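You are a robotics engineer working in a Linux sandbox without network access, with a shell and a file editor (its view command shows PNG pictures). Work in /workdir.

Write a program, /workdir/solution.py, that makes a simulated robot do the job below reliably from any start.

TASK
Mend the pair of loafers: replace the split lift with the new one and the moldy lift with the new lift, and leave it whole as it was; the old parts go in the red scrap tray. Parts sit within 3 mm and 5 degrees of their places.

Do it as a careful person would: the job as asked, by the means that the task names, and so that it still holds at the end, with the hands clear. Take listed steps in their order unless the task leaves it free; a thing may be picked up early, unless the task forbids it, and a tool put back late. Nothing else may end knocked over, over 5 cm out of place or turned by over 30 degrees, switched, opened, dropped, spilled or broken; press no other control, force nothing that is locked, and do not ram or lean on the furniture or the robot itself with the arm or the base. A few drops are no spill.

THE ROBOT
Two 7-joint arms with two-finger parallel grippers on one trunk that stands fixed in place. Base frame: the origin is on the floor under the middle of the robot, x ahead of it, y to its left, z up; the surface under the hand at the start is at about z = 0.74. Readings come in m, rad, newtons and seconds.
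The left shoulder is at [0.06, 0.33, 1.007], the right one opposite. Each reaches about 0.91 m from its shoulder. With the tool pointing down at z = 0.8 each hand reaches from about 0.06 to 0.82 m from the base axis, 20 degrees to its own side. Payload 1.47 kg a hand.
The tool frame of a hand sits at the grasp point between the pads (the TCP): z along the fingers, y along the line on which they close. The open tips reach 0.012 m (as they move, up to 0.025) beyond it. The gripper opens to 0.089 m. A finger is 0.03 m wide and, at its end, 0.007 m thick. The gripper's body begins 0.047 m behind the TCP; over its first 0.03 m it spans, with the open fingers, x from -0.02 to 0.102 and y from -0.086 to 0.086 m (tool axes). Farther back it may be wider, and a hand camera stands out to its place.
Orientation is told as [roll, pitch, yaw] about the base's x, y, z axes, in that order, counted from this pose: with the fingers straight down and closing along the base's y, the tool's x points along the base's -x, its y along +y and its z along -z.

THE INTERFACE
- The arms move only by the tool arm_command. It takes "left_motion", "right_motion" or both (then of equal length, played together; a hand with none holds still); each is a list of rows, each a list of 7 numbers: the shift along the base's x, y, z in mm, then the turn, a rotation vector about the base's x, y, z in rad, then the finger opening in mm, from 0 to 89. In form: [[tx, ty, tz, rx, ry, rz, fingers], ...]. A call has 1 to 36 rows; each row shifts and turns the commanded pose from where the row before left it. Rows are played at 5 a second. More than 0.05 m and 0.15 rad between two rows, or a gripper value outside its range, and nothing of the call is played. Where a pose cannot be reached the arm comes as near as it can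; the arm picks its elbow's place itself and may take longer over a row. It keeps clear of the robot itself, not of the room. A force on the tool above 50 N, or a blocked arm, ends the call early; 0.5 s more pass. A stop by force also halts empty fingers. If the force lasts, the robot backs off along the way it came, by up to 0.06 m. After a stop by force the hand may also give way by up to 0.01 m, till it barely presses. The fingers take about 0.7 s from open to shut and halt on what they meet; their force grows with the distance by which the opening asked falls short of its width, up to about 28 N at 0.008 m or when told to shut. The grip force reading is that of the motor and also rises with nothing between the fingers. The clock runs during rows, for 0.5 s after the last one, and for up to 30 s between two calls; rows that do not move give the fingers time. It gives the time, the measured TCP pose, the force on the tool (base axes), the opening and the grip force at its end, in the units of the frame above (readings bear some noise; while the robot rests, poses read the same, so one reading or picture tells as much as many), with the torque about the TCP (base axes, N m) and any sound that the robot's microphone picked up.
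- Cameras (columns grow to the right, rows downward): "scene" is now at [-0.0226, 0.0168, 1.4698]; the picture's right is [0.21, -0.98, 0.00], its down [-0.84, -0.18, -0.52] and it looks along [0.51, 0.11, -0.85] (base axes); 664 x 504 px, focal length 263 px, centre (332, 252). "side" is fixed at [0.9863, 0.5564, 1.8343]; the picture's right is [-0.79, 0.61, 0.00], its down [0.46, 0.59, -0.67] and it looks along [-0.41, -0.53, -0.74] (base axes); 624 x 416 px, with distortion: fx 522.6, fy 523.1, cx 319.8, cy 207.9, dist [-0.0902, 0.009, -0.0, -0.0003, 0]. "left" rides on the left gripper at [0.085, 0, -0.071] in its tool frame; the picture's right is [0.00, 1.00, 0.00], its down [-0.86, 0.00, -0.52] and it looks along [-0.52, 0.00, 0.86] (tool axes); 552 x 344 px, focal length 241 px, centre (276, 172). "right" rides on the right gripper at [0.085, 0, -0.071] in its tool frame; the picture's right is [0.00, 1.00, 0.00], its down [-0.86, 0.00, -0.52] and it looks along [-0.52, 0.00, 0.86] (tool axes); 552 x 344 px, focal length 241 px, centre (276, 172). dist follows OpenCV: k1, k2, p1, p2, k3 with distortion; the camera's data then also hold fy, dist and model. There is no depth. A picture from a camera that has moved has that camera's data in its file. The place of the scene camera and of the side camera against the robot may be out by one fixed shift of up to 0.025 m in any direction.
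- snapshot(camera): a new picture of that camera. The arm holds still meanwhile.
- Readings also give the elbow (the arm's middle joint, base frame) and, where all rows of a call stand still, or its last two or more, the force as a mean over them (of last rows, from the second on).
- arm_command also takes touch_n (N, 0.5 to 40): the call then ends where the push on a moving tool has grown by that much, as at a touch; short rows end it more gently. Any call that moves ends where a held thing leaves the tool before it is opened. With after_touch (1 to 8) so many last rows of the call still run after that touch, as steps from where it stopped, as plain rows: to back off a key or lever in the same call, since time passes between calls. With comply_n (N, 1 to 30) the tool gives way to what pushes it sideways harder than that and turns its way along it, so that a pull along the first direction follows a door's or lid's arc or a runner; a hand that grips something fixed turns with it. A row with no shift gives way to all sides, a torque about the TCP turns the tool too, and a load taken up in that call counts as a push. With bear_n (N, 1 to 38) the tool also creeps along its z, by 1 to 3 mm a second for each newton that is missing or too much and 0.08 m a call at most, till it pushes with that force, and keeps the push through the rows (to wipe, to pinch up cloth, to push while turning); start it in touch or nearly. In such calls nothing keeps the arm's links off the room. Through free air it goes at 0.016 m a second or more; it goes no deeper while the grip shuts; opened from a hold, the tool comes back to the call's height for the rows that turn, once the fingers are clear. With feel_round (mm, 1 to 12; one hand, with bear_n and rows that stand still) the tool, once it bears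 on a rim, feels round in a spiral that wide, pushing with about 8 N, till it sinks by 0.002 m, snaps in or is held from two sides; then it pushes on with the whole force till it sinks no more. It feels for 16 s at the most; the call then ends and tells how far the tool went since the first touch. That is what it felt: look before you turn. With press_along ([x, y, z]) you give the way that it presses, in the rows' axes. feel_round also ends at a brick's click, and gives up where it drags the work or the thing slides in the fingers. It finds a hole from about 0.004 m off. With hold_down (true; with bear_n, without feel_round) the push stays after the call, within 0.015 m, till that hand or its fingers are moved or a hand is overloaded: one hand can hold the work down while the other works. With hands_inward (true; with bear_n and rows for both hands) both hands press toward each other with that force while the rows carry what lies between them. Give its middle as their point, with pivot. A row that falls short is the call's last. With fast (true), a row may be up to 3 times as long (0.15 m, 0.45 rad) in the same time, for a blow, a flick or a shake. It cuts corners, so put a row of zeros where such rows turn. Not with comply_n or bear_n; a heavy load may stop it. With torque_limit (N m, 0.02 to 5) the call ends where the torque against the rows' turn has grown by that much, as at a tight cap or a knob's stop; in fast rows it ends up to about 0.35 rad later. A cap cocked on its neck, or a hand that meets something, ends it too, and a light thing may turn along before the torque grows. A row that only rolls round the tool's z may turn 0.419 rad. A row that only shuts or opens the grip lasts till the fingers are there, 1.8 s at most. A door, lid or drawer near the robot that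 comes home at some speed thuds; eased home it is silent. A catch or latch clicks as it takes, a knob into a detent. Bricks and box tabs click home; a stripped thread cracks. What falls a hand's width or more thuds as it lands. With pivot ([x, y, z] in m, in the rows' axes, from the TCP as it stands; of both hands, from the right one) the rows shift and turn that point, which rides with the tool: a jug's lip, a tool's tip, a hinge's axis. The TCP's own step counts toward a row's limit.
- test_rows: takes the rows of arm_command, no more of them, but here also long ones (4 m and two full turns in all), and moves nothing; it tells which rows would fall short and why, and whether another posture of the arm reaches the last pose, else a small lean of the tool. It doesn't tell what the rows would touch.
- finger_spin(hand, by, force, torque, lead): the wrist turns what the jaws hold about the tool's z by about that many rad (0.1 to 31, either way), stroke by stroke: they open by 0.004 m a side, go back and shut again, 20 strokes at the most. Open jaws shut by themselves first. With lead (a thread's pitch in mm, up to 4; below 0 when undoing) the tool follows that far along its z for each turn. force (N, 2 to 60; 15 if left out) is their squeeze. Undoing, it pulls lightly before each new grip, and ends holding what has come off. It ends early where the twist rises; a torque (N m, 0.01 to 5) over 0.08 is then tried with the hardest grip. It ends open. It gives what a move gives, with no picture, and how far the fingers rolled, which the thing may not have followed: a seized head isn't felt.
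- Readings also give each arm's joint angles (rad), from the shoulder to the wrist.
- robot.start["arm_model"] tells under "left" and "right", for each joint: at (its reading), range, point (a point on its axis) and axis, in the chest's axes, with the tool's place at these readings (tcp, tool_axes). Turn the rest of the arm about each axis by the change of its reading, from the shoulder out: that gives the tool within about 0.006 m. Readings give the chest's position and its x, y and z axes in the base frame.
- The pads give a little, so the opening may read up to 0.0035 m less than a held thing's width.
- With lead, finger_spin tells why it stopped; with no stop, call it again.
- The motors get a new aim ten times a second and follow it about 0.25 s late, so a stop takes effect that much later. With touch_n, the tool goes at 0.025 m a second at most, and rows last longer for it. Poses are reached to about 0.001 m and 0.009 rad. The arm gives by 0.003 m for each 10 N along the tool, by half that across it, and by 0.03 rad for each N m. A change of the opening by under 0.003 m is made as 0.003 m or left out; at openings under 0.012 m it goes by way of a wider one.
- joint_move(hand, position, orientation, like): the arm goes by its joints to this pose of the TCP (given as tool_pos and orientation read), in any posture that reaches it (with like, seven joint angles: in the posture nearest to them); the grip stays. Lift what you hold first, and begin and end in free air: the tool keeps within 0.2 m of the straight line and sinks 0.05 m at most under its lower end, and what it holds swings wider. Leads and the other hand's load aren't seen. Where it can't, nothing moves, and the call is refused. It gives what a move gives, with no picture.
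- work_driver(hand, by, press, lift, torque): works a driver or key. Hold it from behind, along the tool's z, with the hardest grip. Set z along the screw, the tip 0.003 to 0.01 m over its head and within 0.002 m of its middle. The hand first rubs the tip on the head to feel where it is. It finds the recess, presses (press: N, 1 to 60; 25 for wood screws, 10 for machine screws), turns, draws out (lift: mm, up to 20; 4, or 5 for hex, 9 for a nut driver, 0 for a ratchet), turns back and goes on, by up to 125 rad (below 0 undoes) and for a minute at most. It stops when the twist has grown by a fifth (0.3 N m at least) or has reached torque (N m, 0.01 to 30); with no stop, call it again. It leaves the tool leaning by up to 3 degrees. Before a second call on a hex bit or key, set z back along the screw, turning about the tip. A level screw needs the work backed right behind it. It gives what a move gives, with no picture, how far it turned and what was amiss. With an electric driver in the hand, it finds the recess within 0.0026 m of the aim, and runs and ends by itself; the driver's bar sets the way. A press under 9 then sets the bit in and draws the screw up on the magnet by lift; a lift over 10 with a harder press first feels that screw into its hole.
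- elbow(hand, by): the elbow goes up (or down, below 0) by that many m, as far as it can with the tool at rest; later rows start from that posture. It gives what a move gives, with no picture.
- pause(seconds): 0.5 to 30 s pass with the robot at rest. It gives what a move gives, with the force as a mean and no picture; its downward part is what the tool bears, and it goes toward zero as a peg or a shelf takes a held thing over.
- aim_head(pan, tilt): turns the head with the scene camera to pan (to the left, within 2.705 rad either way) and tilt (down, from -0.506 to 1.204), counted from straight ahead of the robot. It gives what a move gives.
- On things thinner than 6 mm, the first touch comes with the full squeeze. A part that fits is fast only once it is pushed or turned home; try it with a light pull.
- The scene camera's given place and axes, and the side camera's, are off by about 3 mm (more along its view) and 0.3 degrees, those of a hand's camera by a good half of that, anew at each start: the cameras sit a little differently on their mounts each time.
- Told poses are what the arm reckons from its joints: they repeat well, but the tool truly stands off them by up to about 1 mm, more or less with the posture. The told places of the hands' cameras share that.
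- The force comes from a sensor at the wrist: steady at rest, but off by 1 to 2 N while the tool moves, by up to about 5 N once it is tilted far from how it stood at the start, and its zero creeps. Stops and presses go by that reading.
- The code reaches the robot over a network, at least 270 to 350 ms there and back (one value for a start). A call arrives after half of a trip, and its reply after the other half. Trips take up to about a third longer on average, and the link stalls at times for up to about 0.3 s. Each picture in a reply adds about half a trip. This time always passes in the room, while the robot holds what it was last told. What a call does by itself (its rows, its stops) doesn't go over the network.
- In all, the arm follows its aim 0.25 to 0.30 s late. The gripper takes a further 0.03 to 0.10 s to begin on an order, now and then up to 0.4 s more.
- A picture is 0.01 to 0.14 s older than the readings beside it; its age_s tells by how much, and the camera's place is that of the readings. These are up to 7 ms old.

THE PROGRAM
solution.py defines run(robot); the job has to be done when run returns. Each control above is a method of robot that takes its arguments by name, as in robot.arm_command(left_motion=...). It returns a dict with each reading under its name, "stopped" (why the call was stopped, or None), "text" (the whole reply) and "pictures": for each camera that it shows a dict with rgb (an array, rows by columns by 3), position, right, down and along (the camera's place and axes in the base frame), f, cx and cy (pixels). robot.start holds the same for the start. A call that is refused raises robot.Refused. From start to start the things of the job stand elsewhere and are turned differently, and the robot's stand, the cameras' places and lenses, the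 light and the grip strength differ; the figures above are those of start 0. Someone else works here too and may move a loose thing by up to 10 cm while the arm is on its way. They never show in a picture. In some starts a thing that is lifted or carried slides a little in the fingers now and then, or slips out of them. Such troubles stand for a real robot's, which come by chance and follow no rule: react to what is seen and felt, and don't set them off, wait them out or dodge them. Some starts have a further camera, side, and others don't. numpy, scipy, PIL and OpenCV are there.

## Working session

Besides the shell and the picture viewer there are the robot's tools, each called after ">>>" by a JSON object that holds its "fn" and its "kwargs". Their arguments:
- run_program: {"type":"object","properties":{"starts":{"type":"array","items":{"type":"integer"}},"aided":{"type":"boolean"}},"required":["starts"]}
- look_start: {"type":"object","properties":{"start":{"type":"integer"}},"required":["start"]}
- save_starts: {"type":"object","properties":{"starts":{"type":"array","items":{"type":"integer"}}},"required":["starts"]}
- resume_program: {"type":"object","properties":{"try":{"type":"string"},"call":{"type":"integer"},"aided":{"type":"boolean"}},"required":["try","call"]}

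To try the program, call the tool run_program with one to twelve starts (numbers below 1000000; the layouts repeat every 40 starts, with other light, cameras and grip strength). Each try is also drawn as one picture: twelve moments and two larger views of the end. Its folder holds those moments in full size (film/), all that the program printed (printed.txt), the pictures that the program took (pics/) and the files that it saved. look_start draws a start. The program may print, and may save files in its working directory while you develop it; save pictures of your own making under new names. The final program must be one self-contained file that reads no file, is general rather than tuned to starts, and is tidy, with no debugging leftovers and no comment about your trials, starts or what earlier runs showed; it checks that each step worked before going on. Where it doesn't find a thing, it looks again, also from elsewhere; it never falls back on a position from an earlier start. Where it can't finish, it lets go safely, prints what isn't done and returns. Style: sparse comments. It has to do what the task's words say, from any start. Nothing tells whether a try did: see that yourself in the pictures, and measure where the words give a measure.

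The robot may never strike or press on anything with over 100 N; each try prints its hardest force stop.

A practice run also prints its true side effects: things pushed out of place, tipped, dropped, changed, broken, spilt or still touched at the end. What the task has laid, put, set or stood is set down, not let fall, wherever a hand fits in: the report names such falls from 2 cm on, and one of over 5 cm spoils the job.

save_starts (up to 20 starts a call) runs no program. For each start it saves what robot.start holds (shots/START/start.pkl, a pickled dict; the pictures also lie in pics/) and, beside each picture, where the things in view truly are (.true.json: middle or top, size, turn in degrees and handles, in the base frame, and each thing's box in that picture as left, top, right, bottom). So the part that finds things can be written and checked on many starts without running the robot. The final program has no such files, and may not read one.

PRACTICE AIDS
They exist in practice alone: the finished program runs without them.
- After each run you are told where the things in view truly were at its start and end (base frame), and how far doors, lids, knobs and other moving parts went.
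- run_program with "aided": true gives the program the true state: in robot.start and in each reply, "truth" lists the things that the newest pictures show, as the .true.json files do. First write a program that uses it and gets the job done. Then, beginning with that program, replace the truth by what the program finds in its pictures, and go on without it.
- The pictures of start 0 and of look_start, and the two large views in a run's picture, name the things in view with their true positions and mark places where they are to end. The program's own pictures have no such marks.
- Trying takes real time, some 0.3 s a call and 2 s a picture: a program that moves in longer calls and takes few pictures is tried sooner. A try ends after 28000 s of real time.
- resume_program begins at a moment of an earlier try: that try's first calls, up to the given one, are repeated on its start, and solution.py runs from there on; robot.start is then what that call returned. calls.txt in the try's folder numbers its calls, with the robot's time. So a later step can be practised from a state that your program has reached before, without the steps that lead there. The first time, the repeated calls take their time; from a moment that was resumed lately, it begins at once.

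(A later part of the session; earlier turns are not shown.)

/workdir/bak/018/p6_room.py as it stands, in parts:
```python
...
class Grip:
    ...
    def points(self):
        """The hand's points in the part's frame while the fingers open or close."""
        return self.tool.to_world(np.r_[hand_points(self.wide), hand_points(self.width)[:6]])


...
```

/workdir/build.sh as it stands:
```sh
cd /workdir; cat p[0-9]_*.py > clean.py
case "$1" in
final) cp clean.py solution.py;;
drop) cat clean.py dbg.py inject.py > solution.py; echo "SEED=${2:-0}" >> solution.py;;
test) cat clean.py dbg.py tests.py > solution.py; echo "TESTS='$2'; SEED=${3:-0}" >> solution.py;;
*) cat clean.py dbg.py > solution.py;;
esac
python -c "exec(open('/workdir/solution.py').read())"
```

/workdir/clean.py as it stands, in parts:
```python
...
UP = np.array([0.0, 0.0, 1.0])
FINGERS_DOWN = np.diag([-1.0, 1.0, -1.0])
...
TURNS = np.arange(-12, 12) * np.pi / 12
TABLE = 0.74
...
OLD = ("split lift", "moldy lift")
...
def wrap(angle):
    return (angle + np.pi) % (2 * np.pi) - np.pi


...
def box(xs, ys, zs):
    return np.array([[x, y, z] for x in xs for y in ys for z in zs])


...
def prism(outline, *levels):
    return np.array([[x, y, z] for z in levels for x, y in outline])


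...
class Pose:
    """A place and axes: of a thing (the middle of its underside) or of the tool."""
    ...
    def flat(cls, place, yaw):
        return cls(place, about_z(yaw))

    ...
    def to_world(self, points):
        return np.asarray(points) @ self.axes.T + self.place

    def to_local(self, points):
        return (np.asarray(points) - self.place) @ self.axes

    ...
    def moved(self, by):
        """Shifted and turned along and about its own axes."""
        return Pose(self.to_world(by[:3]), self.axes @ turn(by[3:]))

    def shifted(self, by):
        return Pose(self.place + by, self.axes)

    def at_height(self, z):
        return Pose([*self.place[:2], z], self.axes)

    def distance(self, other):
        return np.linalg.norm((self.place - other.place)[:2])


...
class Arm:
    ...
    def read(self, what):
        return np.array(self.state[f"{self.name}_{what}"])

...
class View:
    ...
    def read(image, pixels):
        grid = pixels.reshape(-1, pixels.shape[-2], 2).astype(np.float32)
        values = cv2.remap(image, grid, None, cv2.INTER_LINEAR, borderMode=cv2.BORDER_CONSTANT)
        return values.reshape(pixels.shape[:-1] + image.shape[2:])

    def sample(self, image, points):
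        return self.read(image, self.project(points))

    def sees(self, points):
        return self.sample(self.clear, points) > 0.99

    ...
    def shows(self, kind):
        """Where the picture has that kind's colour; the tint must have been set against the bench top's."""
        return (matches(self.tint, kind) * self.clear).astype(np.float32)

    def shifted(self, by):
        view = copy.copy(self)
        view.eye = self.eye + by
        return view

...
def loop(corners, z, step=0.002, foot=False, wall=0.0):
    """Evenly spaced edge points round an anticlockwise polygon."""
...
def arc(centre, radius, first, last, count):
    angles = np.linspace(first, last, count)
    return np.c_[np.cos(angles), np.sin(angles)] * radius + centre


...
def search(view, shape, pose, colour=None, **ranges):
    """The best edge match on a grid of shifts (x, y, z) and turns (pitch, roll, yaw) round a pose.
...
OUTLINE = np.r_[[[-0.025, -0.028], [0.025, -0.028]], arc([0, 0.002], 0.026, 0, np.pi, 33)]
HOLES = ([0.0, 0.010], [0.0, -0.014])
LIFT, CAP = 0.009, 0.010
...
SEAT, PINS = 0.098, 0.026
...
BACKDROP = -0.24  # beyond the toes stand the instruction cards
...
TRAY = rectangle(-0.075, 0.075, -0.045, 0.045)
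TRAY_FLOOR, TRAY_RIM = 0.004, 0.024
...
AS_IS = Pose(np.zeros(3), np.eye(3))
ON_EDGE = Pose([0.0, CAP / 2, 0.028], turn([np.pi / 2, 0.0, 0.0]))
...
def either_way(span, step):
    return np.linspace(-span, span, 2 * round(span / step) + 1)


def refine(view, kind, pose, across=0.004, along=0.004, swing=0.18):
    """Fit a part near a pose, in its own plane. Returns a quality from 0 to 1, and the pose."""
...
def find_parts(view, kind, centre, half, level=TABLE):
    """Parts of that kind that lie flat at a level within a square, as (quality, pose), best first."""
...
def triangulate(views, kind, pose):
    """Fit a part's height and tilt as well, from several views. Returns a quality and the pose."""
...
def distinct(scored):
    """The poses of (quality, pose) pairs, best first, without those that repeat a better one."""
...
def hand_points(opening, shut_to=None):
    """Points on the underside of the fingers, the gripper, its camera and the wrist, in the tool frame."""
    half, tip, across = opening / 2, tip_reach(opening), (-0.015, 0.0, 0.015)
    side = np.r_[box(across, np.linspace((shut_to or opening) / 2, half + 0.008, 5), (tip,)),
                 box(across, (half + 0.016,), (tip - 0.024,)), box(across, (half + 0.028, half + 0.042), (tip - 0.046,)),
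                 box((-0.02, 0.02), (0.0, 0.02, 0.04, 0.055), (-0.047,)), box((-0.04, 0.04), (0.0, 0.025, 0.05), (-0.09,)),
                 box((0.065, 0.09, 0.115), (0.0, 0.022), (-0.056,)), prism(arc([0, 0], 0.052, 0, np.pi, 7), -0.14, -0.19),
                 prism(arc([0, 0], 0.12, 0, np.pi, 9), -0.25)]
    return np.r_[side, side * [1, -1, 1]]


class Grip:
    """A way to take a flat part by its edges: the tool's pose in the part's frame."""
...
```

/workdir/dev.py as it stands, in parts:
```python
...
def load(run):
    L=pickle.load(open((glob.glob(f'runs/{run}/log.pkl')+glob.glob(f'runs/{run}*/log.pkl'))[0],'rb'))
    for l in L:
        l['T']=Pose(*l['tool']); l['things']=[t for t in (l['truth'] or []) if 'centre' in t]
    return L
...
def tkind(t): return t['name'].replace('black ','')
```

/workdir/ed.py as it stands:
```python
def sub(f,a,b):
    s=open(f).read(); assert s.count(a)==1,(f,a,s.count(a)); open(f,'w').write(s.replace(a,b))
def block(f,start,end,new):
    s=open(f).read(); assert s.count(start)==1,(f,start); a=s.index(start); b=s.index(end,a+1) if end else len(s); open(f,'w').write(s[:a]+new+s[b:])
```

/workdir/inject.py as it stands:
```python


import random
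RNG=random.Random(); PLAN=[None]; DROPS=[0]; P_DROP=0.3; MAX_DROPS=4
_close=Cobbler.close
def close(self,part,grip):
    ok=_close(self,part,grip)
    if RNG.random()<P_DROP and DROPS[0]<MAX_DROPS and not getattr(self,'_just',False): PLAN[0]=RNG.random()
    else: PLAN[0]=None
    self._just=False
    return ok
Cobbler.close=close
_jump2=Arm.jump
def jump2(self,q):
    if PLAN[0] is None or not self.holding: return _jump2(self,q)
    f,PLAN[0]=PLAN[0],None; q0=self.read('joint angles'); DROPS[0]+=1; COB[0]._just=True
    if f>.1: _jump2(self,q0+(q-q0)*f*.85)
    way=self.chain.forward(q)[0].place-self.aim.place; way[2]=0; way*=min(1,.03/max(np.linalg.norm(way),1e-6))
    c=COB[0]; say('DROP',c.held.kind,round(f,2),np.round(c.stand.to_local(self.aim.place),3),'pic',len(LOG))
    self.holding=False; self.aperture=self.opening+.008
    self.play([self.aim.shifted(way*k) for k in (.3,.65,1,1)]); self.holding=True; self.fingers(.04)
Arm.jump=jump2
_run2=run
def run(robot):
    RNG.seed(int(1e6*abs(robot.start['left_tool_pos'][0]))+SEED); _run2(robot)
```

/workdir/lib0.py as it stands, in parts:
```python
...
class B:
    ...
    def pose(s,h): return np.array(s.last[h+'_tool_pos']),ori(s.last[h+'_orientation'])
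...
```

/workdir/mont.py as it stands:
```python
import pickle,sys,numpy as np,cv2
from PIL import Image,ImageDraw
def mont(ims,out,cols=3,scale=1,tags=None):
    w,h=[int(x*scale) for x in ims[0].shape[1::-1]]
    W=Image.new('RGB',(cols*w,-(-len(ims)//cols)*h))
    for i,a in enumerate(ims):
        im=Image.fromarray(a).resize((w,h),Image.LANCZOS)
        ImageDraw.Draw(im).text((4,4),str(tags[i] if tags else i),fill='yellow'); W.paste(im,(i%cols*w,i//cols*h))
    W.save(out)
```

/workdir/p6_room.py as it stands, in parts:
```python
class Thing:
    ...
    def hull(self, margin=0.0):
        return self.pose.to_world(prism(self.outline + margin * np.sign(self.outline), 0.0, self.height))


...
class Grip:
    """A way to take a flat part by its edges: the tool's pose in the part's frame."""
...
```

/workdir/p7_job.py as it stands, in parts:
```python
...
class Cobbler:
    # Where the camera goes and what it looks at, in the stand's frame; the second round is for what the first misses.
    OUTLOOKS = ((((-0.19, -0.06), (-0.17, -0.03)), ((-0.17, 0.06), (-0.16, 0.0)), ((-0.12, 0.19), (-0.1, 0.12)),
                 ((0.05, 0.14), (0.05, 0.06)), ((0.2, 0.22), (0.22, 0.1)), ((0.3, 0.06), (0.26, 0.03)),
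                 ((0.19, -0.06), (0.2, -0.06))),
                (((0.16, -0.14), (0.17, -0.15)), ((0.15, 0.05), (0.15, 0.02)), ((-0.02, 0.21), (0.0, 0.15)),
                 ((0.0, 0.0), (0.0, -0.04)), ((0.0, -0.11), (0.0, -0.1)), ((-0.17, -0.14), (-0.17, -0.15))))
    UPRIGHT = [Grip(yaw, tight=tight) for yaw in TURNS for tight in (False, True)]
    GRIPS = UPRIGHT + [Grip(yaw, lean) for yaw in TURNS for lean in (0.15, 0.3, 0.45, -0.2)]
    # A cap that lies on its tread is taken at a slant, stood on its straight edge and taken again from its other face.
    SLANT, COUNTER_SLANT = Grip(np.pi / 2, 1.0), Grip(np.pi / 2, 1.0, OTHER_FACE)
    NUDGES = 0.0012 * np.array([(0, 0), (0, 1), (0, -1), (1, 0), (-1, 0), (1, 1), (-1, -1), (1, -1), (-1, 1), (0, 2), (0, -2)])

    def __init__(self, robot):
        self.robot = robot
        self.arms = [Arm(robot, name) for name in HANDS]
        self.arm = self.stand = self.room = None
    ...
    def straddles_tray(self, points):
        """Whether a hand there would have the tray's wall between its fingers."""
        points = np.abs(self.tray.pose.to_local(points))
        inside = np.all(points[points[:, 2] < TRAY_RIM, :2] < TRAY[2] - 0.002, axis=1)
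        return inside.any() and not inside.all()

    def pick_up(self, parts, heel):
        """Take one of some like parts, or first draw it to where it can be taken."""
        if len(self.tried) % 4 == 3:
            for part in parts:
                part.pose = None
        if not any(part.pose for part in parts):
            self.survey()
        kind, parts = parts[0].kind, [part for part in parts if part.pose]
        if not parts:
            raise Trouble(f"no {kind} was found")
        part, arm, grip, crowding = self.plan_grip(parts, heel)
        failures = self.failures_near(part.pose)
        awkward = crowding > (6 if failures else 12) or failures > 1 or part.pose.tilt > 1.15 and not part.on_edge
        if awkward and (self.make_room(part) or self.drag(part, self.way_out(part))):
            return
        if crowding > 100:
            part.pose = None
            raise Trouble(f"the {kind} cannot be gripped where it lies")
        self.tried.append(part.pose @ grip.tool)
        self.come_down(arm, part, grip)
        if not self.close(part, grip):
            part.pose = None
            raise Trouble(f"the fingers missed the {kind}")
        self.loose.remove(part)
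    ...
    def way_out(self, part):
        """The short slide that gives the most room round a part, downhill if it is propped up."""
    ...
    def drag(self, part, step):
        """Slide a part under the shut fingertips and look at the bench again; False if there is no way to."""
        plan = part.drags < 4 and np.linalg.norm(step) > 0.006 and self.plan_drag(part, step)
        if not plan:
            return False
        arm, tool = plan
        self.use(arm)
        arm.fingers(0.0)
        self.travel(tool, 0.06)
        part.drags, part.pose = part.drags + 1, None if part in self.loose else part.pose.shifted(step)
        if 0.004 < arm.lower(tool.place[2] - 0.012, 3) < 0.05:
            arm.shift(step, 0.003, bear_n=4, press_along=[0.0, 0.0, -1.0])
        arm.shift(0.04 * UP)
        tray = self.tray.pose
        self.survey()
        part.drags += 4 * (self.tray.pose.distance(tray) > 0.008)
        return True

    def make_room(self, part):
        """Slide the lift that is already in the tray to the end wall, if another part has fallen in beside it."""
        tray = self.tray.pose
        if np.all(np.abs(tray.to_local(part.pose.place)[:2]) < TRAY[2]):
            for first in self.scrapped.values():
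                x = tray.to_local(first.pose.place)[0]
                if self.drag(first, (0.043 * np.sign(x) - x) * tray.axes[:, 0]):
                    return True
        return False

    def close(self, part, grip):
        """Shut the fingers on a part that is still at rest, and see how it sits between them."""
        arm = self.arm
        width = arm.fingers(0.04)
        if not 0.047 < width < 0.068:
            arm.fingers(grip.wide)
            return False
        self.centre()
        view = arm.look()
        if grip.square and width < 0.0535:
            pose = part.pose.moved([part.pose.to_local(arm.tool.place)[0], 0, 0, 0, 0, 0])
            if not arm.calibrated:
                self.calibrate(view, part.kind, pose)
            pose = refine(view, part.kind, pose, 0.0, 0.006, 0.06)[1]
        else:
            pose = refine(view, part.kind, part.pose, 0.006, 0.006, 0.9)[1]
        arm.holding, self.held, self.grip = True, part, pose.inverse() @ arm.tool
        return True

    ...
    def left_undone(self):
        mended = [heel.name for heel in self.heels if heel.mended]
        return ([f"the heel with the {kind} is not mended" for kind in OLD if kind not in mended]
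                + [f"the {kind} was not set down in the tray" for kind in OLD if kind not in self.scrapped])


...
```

```bash
cd /workdir && cat > t.py <<'E'
from dev import *
import re
for run in sys.argv[1:]:
    L=load(run); print('==',run); on=False
    for s in open(f'runs/{run}/trace.txt'):
        if s.startswith('DROPPED'):
            if on: break
            on=True
        m=re.search(r'pic ?(\d+)',s)
        if not on or not m: continue
        l=L[int(m.group(1))]; T=Pose(*l['tray']); tt=[t for t in l['things'] if t['name']=='red scrap tray']
        if s.startswith(' plan_grip'): print('  grip',s.split('->')[1].split('),',1)[1][:34],'tray yaw %.0f'%np.degrees(T.yaw))
        if s.startswith(' drag'): print('  drag',s[6:16],s.split('->')[1][:6])
        if s.startswith(' lower') and float(s.split('->')[1].split()[0])>.003 or s.startswith(' close'):
            TT=Pose.flat([*tt[0]['centre'][:2],TABLE],T.yaw+wrap(2*(np.radians(tt[0]['yaw'])-T.yaw))/2) if tt else T
            print('   ',s[1:6],s.split('->')[1][:26],'tool',np.round(1000*TT.to_local(l['T'].place)[:2]),'open',l['opening'],'trayerr',np.round(1000*TT.to_local(T.place)[:2]),[(tkind(t)[:3],np.round(1000*TT.to_local(t['centre'])).astype(int).tolist()) for t in l['things'] if 'lift' in t['name'] and np.abs(TT.to_local(t['centre'])[:2]/[.08,.05]).max()<1],m.group(0))
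E
python t.py 026_start49 026_start63 026_start52
```

```text
== 026_start49
  grip left,G(-60,0.45),12.2500)  [t196 p tray yaw -1
  drag moldy lift  True 
  grip right,G(90,0.00),4.0000)  [t239 pi tray yaw -0
    close  False  [t265 pic37]
 tool [27. -4.] open 0.067 trayerr [0. 1.] [('new', [34, -7, 8]), ('mol', [-42, 2, 8])] pic37
  grip left,G(-90,0.00),112.2500)  [t284  tray yaw 0
  drag moldy lift  False
  drag new lift@P  False
  grip left,G(-180,0.00),112.2500)  [t313 tray yaw 0
  drag moldy lift  False
  drag new lift@P  False
  grip left,G(-90,0.00),120.2500)  [t342  tray yaw 0
  drag moldy lift  False
  drag new lift@P  True 
  grip left,G(-90,0.00),20.2500)  [t385 p tray yaw 0
  drag moldy lift  False
  drag new lift@P  False
    lower  0.0056 [ 0.  -0.8  0.1] [ tool [27. -3.] open 0.0673 trayerr [ 0. -0.] [('new', [28, -3, 8]), ('mol', [-42, 2, 8])] pic67
  grip left,G(30,0.45),12.2500)  [t416 pi tray yaw -0
  drag moldy lift  False
  drag new lift@P  True 
  grip left,G(-75,0.00),12.2500)  [t447 p tray yaw -0
  drag moldy lift  False
  drag new lift@P  False
    close  True  [t474 pic77]
 tool [31.  5.] open 0.0573 trayerr [0. 0.] [('new', [35, -5, 8]), ('mol', [-42, 2, 8])] pic77
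  grip left,G(-90,0.00),0.0000)  [t490 pi tray yaw 1
    close  True  [t505 pic81]
 tool [265. -19.] open 0.0522 trayerr [0. 0.] [('mol', [-42, 2, 8])] pic81
    lower  0.0129 [-1.2 -1.8  1.5] [ tool [265. -19.] open 0.0522 trayerr [0. 0.] [('mol', [-42, 2, 8])] pic81
== 026_start63
  grip right,G(90,0.45),122.0900)  [t239  tray yaw 136
  drag moldy lift  True 
  grip left,G(-90,0.00),120.2500)  [t292  tray yaw 136
  drag moldy lift  False
  drag new lift@P  True 
  grip left,G(-90,0.00),12.2500)  [t334 p tray yaw 136
  drag moldy lift  False
  drag new lift@P  False
    lower  0.0086 [-0.2 -0.1  0.5] [ tool [-30.   4.] open 0.0592 trayerr [0. 2.] [('new', [-30, 4, 8]), ('mol', [42, -3, 8])] pic51
  grip left,G(-90,0.00),12.2500)  [t366 p tray yaw 136
  drag moldy lift  False
  drag new lift@P  False
    lower  0.0079 [-0.1  0.2  0.2] [ tool [-31.   3.] open 0.0592 trayerr [0. 2.] [('new', [-30, 4, 8]), ('mol', [41, -2, 8])] pic53
  grip left,G(-90,0.00),12.2500)  [t381 p tray yaw 136
  drag moldy lift  False
  drag new lift@P  False
    lower  0.0080 [-0.3  0.   0.1] [ tool [-31.   4.] open 0.0592 trayerr [2. 2.] [('new', [-31, 5, 8]), ('mol', [41, -2, 8])] pic55
  grip left,G(-90,0.00),12.2500)  [t418 p tray yaw 136
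  drag moldy lift  False
  drag new lift@P  False
    lower  0.0086 [-0.2  0.1  0.5] [ tool [-30.   4.] open 0.0592 trayerr [0. 2.] [('new', [-31, 4, 8]), ('mol', [41, -1, 8])] pic64
  grip left,G(-90,0.00),12.2500)  [t448 p tray yaw 136
  drag moldy lift  False
  drag new lift@P  False
    lower  0.0086 [-0.1  0.2  0.1] [ tool [-30.   3.] open 0.0592 trayerr [1. 1.] [('new', [-30, 4, 8]), ('mol', [42, -2, 8])] pic66
  grip left,G(-90,0.00),12.2500)  [t462 p tray yaw 136
  drag moldy lift  False
  drag new lift@P  False
    lower  0.0084 [0.1 1.2 2.5] [t47 tool [-31.   2.] open 0.0592 trayerr [1. 1.] [('new', [-32, 4, 8]), ('mol', [40, -2, 8])] pic68
  grip right,G(45,0.00),0.2500)  [t476 pi tray yaw 136
    close  True  [t500 pic71]
 tool [ 107. -189.] open 0.0645 trayerr [2. 1.] [('new', [-30, 4, 8]), ('mol', [42, -2, 8])] pic71
== 026_start52
  grip left,G(-180,0.00),50.3880)  [t202  tray yaw 2
  drag split lift  True 
  grip left,G(-180,0.00),12.2500)  [t249  tray yaw 2
  drag split lift  False
  drag new lift@P  False
    lower  0.0082 [0.5 0.1 1. ] [t26 tool [31.  3.] open 0.0629 trayerr [ 1. -2.] [('new', [30, 4, 8]), ('spl', [-42, 0, 8])] pic37
  grip left,G(-180,0.00),12.2500)  [t270  tray yaw 2
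  drag split lift  False
  drag new lift@P  False
    lower  0.0144 [ 0.1 -0.1  0.3] [ tool [31.  1.] open 0.0629 trayerr [-1. -1.] [('new', [30, 4, 8]), ('spl', [-42, 0, 8])] pic39
  grip left,G(-90,0.15),112.2500)  [t284  tray yaw 2
  drag split lift  False
  drag new lift@P  False
  grip left,G(-180,0.00),12.2500)  [t304  tray yaw 2
  drag split lift  False
  drag new lift@P  True 
  grip left,G(-90,0.00),12.2500)  [t347 p tray yaw 1
  drag split lift  False
  drag new lift@P  False
    lower  0.0085 [ 0.4 -0.1  0. ] [ tool [29. -4.] open 0.0593 trayerr [-1. -3.] [('new', [27, -4, 8]), ('spl', [-42, -1, 8])] pic55
  grip left,G(90,0.00),12.2500)  [t398 pi tray yaw 2
  drag split lift  False
  drag new lift@P  False
    lower  0.0154 [ 0.2 -0.3  1.2] [ tool [24. -4.] open 0.0593 trayerr [ 0. -1.] [('new', [26, -3, 8]), ('spl', [-43, 0, 8])] pic64
  grip left,G(165,0.00),12.2500)  [t425 p tray yaw 1
  drag split lift  False
  drag new lift@P  False
    lower  0.0081 [0.1 0.3 0.9] [t44 tool [ 29. -13.] open 0.0681 trayerr [ 0. -0.] [('new', [26, -2, 8]), ('spl', [-43, 0, 8])] pic66
  grip left,G(135,-0.20),4.0000)  [t441 p tray yaw 1
    close  True  [t464 pic69]
 tool [-154. -105.] open 0.0645 trayerr [ 0. -0.] [('new', [26, -2, 8]), ('spl', [-43, 0, 8])] pic69
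    lower  0.0211 [0.4 0.1 0. ] [t49 tool [-154. -105.] open 0.0645 trayerr [ 0. -0.] [('new', [26, -2, 8]), ('spl', [-43, 0, 8])] pic69
```

```bash
cd /workdir && grep -l "scrap !! Trouble a part slipped" runs/02[1-5]*/trace.txt; for r in 024_start101 024_start105; do grep -n "scrap !! Trouble a part" -B2 runs/$r/trace.txt | cut -c1-170; done; grep -n -i "left the tool" runs/024_start10?/calls.txt | cut -c1-200; head -3 runs/024_start101/calls.txt | cut -c1-200
```

```text
runs/021_start1/trace.txt
runs/021_start10/trace.txt
runs/021_start11/trace.txt
runs/021_start14/trace.txt
runs/023_start12/trace.txt
runs/023_start20/trace.txt
runs/023_start22/trace.txt
runs/023_start3/trace.txt
runs/023_start9/trace.txt
runs/024_start101/trace.txt
runs/025_start52/trace.txt
runs/025_start63/trace.txt
runs/025_start67/trace.txt
31- plan_place(.,.,0.0000,0.0050) -> P(0.3731,0.0717,0.7440;0.3)  [t129 pic15]
32-   >> 135.6 thud stopped in row 3 (left hand): the held thing left the tool; the commanded pose is now the measured one P(0.3728,0.0706,0.8688;-90.0) 0.0396 [0.2 0.  0
33:scrap !! Trouble a part slipped out of the left hand [t136 pic15]
1 3.7 s joint_move
2 7.5 s joint_move
3 9.5 s joint_move
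```

```bash
cd /workdir && awk '$2>128 && $2<142' runs/024_start101/calls.txt | cut -c1-120; cat > solution.py <<'E'
def run(robot):
    robot.pause(seconds=2)
E
```

```text
63 128.9 s arm_command
64 130.3 s arm_command
65 132.9 s joint_move
66 135.6 s arm_command
67 136.7 s arm_command
68 138.7 s arm_command
69 140.1 s arm_command
```

>>> {"fn": "resume_program", "kwargs": {"try": "024_start101", "call": 67, "aided": true}}

```text
start 101: the program ran to its end; ended at 140 s after 1 calls; force stops 0; side effects: none; picture: runs/027_start101/film.png
truly, at the start (base frame, m): new lift middle [0.685, -0.09, 0.744], turned 89.0 degrees; brown lift middle [0.578, -0.088, 0.851], turned -180.0 degrees; new lift middle [0.602, 0.045, 0.744], turned -160.0 degrees; brown lift middle [0.442, -0.088, 0.851], turned -180.0 degrees; black heel cap middle [0.578, -0.088, 0.861], turned -180.0 degrees; black heel cap middle [0.442, -0.088, 0.861], turned -180.0 degrees; split lift middle [0.578, -0.088, 0.842], turned -180.0 degrees; moldy lift middle [0.442, -0.088, 0.842], turned -180.0 degrees; red scrap tray top [0.4, 0.07, 0.744], turned -180.0 degrees; red scrap tray middle [0.4, 0.07, 0.752], turned -180.0 degrees; leaflet middle [0.551, -0.394, 0.873], turned 174.0 degrees
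truly, at the end (base frame, m): new lift middle [0.685, -0.09, 0.744], turned 89.0 degrees; brown lift middle [0.532, 0.103, 0.744], turned -180.0 degrees; new lift middle [0.602, 0.045, 0.744], turned -160.0 degrees; brown lift middle [0.442, -0.088, 0.851], turned -180.0 degrees; black heel cap middle [0.684, 0.006, 0.745], turned -165.0 degrees; black heel cap middle [0.442, -0.088, 0.861], turned -180.0 degrees; split lift middle [0.366, 0.072, 0.748], turned -155.0 degrees; moldy lift middle [0.442, -0.088, 0.842], turned -180.0 degrees; red scrap tray top [0.4, 0.07, 0.744], turned -180.0 degrees; red scrap tray middle [0.4, 0.07, 0.752], turned -180.0 degrees; pink baby loafer middle [0.786, 0.055, 0.765], turned -176.0 degrees
```

```bash
cd /workdir && python - <<'E'
from ed import *
import shutil
shutil.copy('bak/025/p6_room.py','p6_room.py')
f='p7_job.py'
sub(f,'''    UPRIGHT = [Grip(yaw, tight=tight) for yaw in TURNS for tight in (False, True)]
''','''    UPRIGHT = [Grip(yaw) for yaw in TURNS]
''')
block(f,'    def make_room(self','    def close(self','')
sub(f,'''        if awkward and (self.make_room(part) or self.drag(part, self.way_out(part))):
            return
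''','''        if awkward and kind in OLD and self.in_tray(part) and (self.scrapped or part.tries > 3):
            print(f"The {kind} fell into the tray and stays there: the fingers do not fit round it.")
            self.loose.remove(part)
            self.scrapped[kind] = part
            self.tried.clear()
            return
        if awkward and self.drag(part, self.way_out(part)):
            return
''')
sub(f,'''    def pick_up(self, parts, heel):''','''    def in_tray(self, part):
        return np.all(np.abs(self.tray.pose.to_local(part.hull())) < [*TRAY[2] + 0.002, TRAY_RIM + 0.004])

    def pick_up(self, parts, heel):''')
sub(f,'''part.drags + 1, None if part in self.loose else part.pose.shifted(step)''','''part.drags + 1, None''')
sub(f,'''f"the {kind} was not set down in the tray"''','''f"the {kind} is not in the tray"''')
E
python ev.py 026_start52 69 200 V | cut -c1-170; grep -n "survey" runs/026_start52/trace.txt | tail -4 | sed -E 's/.*tray@/tray@/'; grep -A3 DROPPED runs/026_start52/trace.txt | tail -4 | cut -c1-200
```

```text
pick_up((new lift@[-145,16,0],new lift@[34,125,4]),)  [t466 pic69]
      * new lift [10 42 16] tilt 0
drag(new lift@[10,44,11],.) -> True  [t524 pic76]
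DROPPED new lift@[10,44,11] [0.00975662 0.04353442 0.011     ]
 plan_grip((new lift@[10,44,11]),) -> (new lift@[10,44,11],left,G(-60,0.15),56.2500)  [t524 pic76]
      * new lift [-5 49 16] tilt 0
 drag(new lift@[-6,50,11],.) -> True  [t571 pic83]
pick_up((new lift@[-6,50,11]),)  [t571 pic83]
 plan_grip((new lift@[-6,50,11]),) -> (new lift@[-6,50,11],left,G(-60,0.15),25.9942)  [t571 pic83]
      * new lift [-3 74 18] tilt 22
      * new lift [ 35 147   8] tilt 0
      * split lift [-33 156   8] tilt 0
      * red scrap tray [ 10 153  12] tilt 0
 drag(new lift@[-3,71,16],.) -> True  [t621 pic90]
pick_up((new lift@[-3,71,16]),)  [t621 pic90]
 plan_grip((new lift@[-3,71,16]),) -> (new lift@[-3,71,16],left,G(-60,0.15),2.2500)  [t621 pic90]
pick_up((new lift@[-4,73,15]),)  [t664 pic93]
park()  [t681 pic94]
tray@P(0.4664,0.0909,0.7400;1.2) [t398 pic62]
tray@P(0.4655,0.0928,0.7400;0.8) [t524 pic76]
tray@P(0.4641,0.0942,0.7400;0.4) [t571 pic83]
tray@P(0.4671,0.1136,0.7400;-5.2) [t621 pic90]
DROPPED new lift@P(0.4685,0.0057,0.7510;148.0) [0.00975662 0.04353442 0.011     ]
 plan_grip((new lift@P(0.4685,0.0057,0.7510;148.0)),HP(0.5275,-0.0396,0.8380;0.3)) -> (new lift@P(0.4685,0.0057,0.7510;148.0),left,G(-60,0.15),56.2500)  [t524 pic76]
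  lower(0.7757,3) -> 0.0128 [0.2 0.3 0.2] [t549 pic76]
   refine(heel cap,P(0.6310,0.0381,0.7400;0.3)) -> (0.5801,P(0.6307,0.0379,0.7400;0.9))  [t571 pic83]
```

```bash
cd /workdir && sh build.sh && awk 'length>120 {print FILENAME":"FNR": "$0}' p?_*.py
```

```text
p2_arm.py:24:         return Pose(self.read("tool_pos"), Rotation.from_euler("xyz", self.read("orientation")).as_matrix() @ FINGERS_DOWN)
p2_arm.py:46:                 rows.append([*(1000 * (pose.place - self.aim.place)).tolist(), *spin.tolist(), 1000 * float(self.aperture)])
p2_arm.py:89:             raise (OutOfReach if stopped == "out of reach" else Trouble)(f"the {self.name} arm stopped on its way: {stopped}")
p4_fit.py:10:         """The edge points worth matching in that view, their inward normals in the picture, and which are on the skyline."""
p4_fit.py:34:     return np.c_[points, np.full(count, z)], np.c_[tangents, np.zeros(count)], np.full(count, foot), np.full(count, wall)
p4_fit.py:133:         scores.append(cv2.filter2D(image.astype(np.float32), -1, kernel.astype(np.float32), borderType=cv2.BORDER_CONSTANT))
p5_find.py:24: STAND_SHAPE = Shape(loop(LABEL, PLATE_TOP, 0.004), *(loop(OUTLINE + [x, 0], SEAT + 2 * LIFT + CAP, 0.004) for x in HEELS))
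p5_find.py:40:     return np.r_[face + LIFT / 2 * UP, face - LIFT / 2 * UP, rim], np.r_[upward, -upward, 0.025 * np.cross(tangents, UP)]
p5_find.py:68:             pose = search(view, STAND_SHAPE, pose, x=either_way(0.006, 0.003), y=either_way(0.009, 0.003), yaw=either_way(0.06, 0.03))
p5_find.py:87:         pose = search(view, TRAY_SHAPE, pose.moved([0, 0, -TRAY_RIM / 2, 0, 0, 0]), x=steps, y=steps, yaw=steps[::2] * 8)
p5_find.py:107:     pose = search(view, shape, pose, colour, x=either_way(across, 0.0014), y=either_way(along, 0.0014), yaw=either_way(swing, 0.06))
p5_find.py:130:         sightings = sorted(((*refine(view, kind, pose, slack, slack), view) for view in views), key=lambda item: -item[0])
p5_find.py:138:         aligned = [view.shifted(weight @ (centre - point)) for (_, _, view), weight, point in zip(sightings, across, points)]
p5_find.py:177:     found = [item for view in views for level in (TABLE + 0.005, TABLE + SEAT) for item in find_parts(view, kind, stand.place, 0.33, level)]
p5_find.py:181:     votes = sum(view.sample(image, grid) for view, image in zip(views, images)) / (1 + sum(view.sees(grid) for view in views))
p5_find.py:188:                 scored += [triangulate(views, kind, pose.moved([0, 0, 0, 0, 0, spin])) for spin in np.arange(1, 6) * np.pi / 3]
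p5_find.py:203:     wall = seat.to_world(prism(arc([0, 0.002], 0.026, 0.7, np.pi - 0.7, 15), *np.linspace(0, 2 * LIFT, 10))).reshape(10, 15, 3)
p5_find.py:211:     middle, ring = (view.sample(view.tint, np.array([pose.to_world(prism(arc(hole, radius, 0, 2 * np.pi, 12), CAP)) for hole in HOLES]))
p6_room.py:27:                  box(across, (half + 0.016,), (tip - 0.024,)), box(across, (half + 0.028, half + 0.042), (tip - 0.046,)),
p6_room.py:28:                  box((-0.02, 0.02), (0.0, 0.02, 0.04, 0.055), (-0.047,)), box((-0.04, 0.04), (0.0, 0.025, 0.05), (-0.09,)),
p6_room.py:29:                  box((0.065, 0.09, 0.115), (0.0, 0.022), (-0.056,)), prism(arc([0, 0], 0.052, 0, np.pi, 7), -0.14, -0.19),
p6_room.py:68:             votes.append(np.dstack([np.ones_like(bench), bench, np.maximum(bench, view.shows("dark"))]) * usable[..., None])
p6_room.py:122:         """The true lie of a part seen at about that pose: flat on the bench, or propped up; None if it cannot be there."""
p6_room.py:139:         """How long a stretch of each way leads over the tray or between the shoes, where a fallen part is hard to get."""
p7_job.py:51:     NUDGES = 0.0012 * np.array([(0, 0), (0, 1), (0, -1), (1, 0), (-1, 0), (1, 1), (-1, -1), (1, -1), (-1, 1), (0, 2), (0, -2)])
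p7_job.py:190:         in_heel = any(pose.distance(heel.pose) < 0.035 and pose.place[2] < heel.free_level.place[2] - 0.004 for heel in self.heels)
p7_job.py:192:         return not in_heel and not twice and pose.place[2] > TABLE - 0.01 and self.stand.to_local(pose.place)[1] > BACKDROP + 0.03
p7_job.py:225:                 crowding = self.room.crowding(points) + 100 * (self.straddles_tray(points) or points[:, 2].min() < TABLE - 0.002)
p7_job.py:228:                 cost += sum(20 for other in self.tried if other.distance(tool) < 0.012 and abs(wrap(other.yaw - tool.yaw)) < 0.4)
p7_job.py:303:         costs = np.min([grip.cost + self.room.crowding(flat.to_world(grip.points) + steps) for grip in self.UPRIGHT], axis=0)
p7_job.py:306:         costs += sum(100 * (self.room.crowding(rim + share * steps) > max(12, self.room.crowding(rim))) for share in (0.5, 1.0))
p7_job.py:417:             lie, then = (ON_EDGE, (self.arm, self.COUNTER_SLANT)) if self.grip.lean > 0.8 else (AS_IS, (self.arm, self.SLANT))
p7_job.py:505:         """Slide the held part down the pins; it stays in the hand, for a fresh grip, if it has slid or will not go on."""
p7_job.py:572:         strays = [part for part in self.loose if part.tries < 6 and (part.kind in OLD or part.pose and not part.on_bench)]
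```

```bash
cd /workdir && cp clean.py /tmp/before.py && python - <<'E'
from ed import *
f='p2_arm.py'
sub(f,'''        return Pose(self.read("tool_pos"), Rotation.from_euler("xyz", self.read("orientation")).as_matrix() @ FINGERS_DOWN)
''','''        axes = Rotation.from_euler("xyz", self.read("orientation")).as_matrix() @ FINGERS_DOWN
        return Pose(self.read("tool_pos"), axes)
''')
sub(f,'''rows.append([*(1000 * (pose.place - self.aim.place)).tolist(), *spin.tolist(), 1000 * float(self.aperture)])''',
'''rows.append(np.r_[1000 * (pose.place - self.aim.place), spin, 1000 * self.aperture].tolist())''')
sub(f,'''            raise (OutOfReach if stopped == "out of reach" else Trouble)(f"the {self.name} arm stopped on its way: {stopped}")
''','''            trouble = OutOfReach if stopped == "out of reach" else Trouble
            raise trouble(f"the {self.name} arm stopped on its way: {stopped}")
''')
f='p4_fit.py'
sub(f,'The edge points worth matching in that view, their inward normals in the picture, and which are on the skyline.','The edge points worth matching, their inward normals in the picture, and which are on the skyline.')
sub(f,'''    return np.c_[points, np.full(count, z)], np.c_[tangents, np.zeros(count)], np.full(count, foot), np.full(count, wall)
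''','''    return prism(points, z), prism(tangents, 0.0), np.full(count, foot), np.full(count, wall)
''')
sub(f,'''kernel.astype(np.float32), borderType=cv2.BORDER_CONSTANT))''','''kernel.astype(np.float32),
                                   borderType=cv2.BORDER_CONSTANT))''')
f='p5_find.py'
sub(f,'''PLATE_TOP, 0.004), *(loop(OUTLINE''','''PLATE_TOP, 0.004),
                    *(loop(OUTLINE''')
sub(f,'''    return np.r_[face + LIFT / 2 * UP, face - LIFT / 2 * UP, rim], np.r_[upward, -upward, 0.025 * np.cross(tangents, UP)]
''','''    points = np.r_[face + LIFT / 2 * UP, face - LIFT / 2 * UP, rim]
    return points, np.r_[upward, -upward, 0.025 * np.cross(tangents, UP)]
''')
sub(f,'''STAND_SHAPE, pose, x=either_way(0.006, 0.003), y=''','''STAND_SHAPE, pose,
                          x=either_way(0.006, 0.003), y=''')
sub(f,'''pose.moved([0, 0, -TRAY_RIM / 2, 0, 0, 0]), x=steps''','''pose.at_height(TABLE), x=steps''')
sub(f,'''pose, colour, x=either_way(across''','''pose, colour,
                  x=either_way(across''')
sub(f,'''        sightings = sorted(((*refine(view, kind, pose, slack, slack), view) for view in views), key=lambda item: -item[0])
''','''        sightings = [(*refine(view, kind, pose, slack, slack), view) for view in views]
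        sightings.sort(key=lambda item: -item[0])
''')
sub(f,'''(centre - point)) for (_, _, view)''','''(centre - point))
                   for (_, _, view)''')
sub(f,'''TABLE + SEAT) for item in find_parts(view, kind, stand.place, 0.33, level)]
    guesses = distinct(found)
    scored = [triangulate(views, kind, pose) for pose in guesses]
''','''TABLE + SEAT)
             for item in find_parts(view, kind, stand.place, 0.33, level)]
    scored = [triangulate(views, kind, pose) for pose in distinct(found)]
''')
sub(f,'''in zip(views, images)) / (1 + sum(view.sees(grid) for view in views))
    votes = np.maximum(votes, 0) * (stand''','''in zip(views, images))
    votes = votes / (1 + sum(view.sees(grid) for view in views))
    votes = np.maximum(votes, 0) * (stand''')
sub(f,'''0, spin])) for spin in''','''0, spin]))
                           for spin in''')
sub(f,'''    wall = seat.to_world(prism(arc([0, 0.002], 0.026, 0.7, np.pi - 0.7, 15), *np.linspace(0, 2 * LIFT, 10))).reshape(10, 15, 3)
''','''    back = arc([0, 0.002], 0.026, 0.7, np.pi - 0.7, 15)
    wall = seat.to_world([prism(back, z) for z in np.linspace(0, 2 * LIFT, 10)])
''')
sub(f,'''    middle, ring = (view.sample(view.tint, np.array([pose.to_world(prism(arc(hole, radius, 0, 2 * np.pi, 12), CAP)) for hole in HOLES]))
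                    for radius in (0.001, 0.0055))
''','''    circles = [[prism(arc(hole, radius, 0, 2 * np.pi, 12), CAP) for hole in HOLES] for radius in (0.001, 0.0055)]
    middle, ring = view.sample(view.tint, pose.to_world(circles))
''')
f='p6_room.py'
block(f,'    side = np.r_[box(across','    return np.r_[side','''    side = np.r_[box(across, np.linspace((shut_to or opening) / 2, half + 0.008, 5), (tip,)),
                 box(across, (half + 0.016,), (tip - 0.024,)),
                 box(across, (half + 0.028, half + 0.042), (tip - 0.046,)),
                 box((-0.02, 0.02), (0.0, 0.02, 0.04, 0.055), (-0.047,)),
                 box((-0.04, 0.04), (0.0, 0.025, 0.05), (-0.09,)),
                 box((0.065, 0.09, 0.115), (0.0, 0.022), (-0.056,)),
                 prism(arc([0, 0], 0.052, 0, np.pi, 7), -0.14, -0.19),
                 prism(arc([0, 0], 0.12, 0, np.pi, 9), -0.25)]
''')
sub(f,'''            votes.append(np.dstack([np.ones_like(bench), bench, np.maximum(bench, view.shows("dark"))]) * usable[..., None])
''','''            votes.append(np.dstack([usable, usable * bench, usable * np.maximum(bench, view.shows("dark"))]))
''')
sub(f,'The true lie of a part seen at about that pose: flat on the bench, or propped up; None if it cannot be there.','How a part seen at about that pose lies: flat on the bench, or propped up; None if it cannot be there.')
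sub(f,'How long a stretch of each way leads over the tray or between the shoes, where a fallen part is hard to get.','How much of each way leads over the tray or between the shoes, where a fallen part is hard to get.')
f='p7_job.py'
sub(f,'''(-1, 0), (1, 1), (-1, -1)''','''(-1, 0),
                                (1, 1), (-1, -1)''')
sub(f,'''- 0.004 for heel in self.heels)''','''- 0.004
                      for heel in self.heels)''')
sub(f,'''        return not in_heel and not twice and pose.place[2] > TABLE - 0.01 and self.stand.to_local(pose.place)[1] > BACKDROP + 0.03
''','''        on_bench = pose.place[2] > TABLE - 0.01 and self.stand.to_local(pose.place)[1] > BACKDROP + 0.03
        return on_bench and not in_heel and not twice
''')
sub(f,'''                crowding = self.room.crowding(points) + 100 * (self.straddles_tray(points) or points[:, 2].min() < TABLE - 0.002)
''','''                blocked = self.straddles_tray(points) or points[:, 2].min() < TABLE - 0.002
                crowding = self.room.crowding(points) + 100 * blocked
''')
sub(f,'''for other in self.tried if other.distance(tool)''','''for other in self.tried
                            if other.distance(tool)''')
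sub(f,'''+ steps) for grip in self.UPRIGHT], axis=0)''','''+ steps)
                        for grip in self.UPRIGHT], axis=0)''')
sub(f,'''self.room.crowding(rim))) for share in''','''self.room.crowding(rim)))
                     for share in''')
sub(f,'''            lie, then = (ON_EDGE, (self.arm, self.COUNTER_SLANT)) if self.grip.lean > 0.8 else (AS_IS, (self.arm, self.SLANT))
''','''            lie, grip = (ON_EDGE, self.COUNTER_SLANT) if self.grip.lean > 0.8 else (AS_IS, self.SLANT)
            then = self.arm, grip
''')
sub(f,'Slide the held part down the pins; it stays in the hand, for a fresh grip, if it has slid or will not go on.','Slide the held part down the pins; it is kept for a fresh grip if it has slid or will not go on.')
sub(f,'''for part in self.loose if part.tries < 6''','''for part in self.loose
                  if part.tries < 6''')
E
sh build.sh && awk 'length>120 {print FILENAME":"FNR": "$0}' p?_*.py; cat > t.py <<'E'
import pickle,numpy as np,cv2,glob
out=[]
for src in ('/tmp/before.py','clean.py'):
    g={}; exec(open(src).read(),g); L=pickle.load(open('runs/025_start44/log.pkl','rb'))
    def lv(l):
        p=dict(l['pic']); p['rgb']=cv2.imdecode(p['rgb'],1); v=g['View'](p,g['Pose'](*l['tool']),l['lens'],l['opening'])
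        if l['tint'] is not None: v.tint-=l['tint']
        return v
    S=g['find_stand'](lv(L[0])); V=[lv(l) for l in L[1:8]]; P=g['locate'](V,'new lift',S); T=[t for t in map(g['find_tray'],V) if t]
    R=g['Room'](S,V,[]); out.append(np.r_[S.place,np.ravel([p.place for p in P]),np.ravel([t[1].place for t in T]),R.fixed.sum(),R.bare.sum(),g['greenness'](V,S.moved([.068,0,.098,0,0,0])),[g['shows_holes'](v,p.shifted([0,0,-.001])) for v in V for p in P],np.sum(g['hand_points'](.06))])
print(len(out[0]),np.abs(out[0]-out[1]).max())
E
python t.py
```

```text
48 0.0
```

```bash
cd /workdir && mkdir -p bak/028 && cp p?_*.py bak/028/
```

```text
(no output)
```

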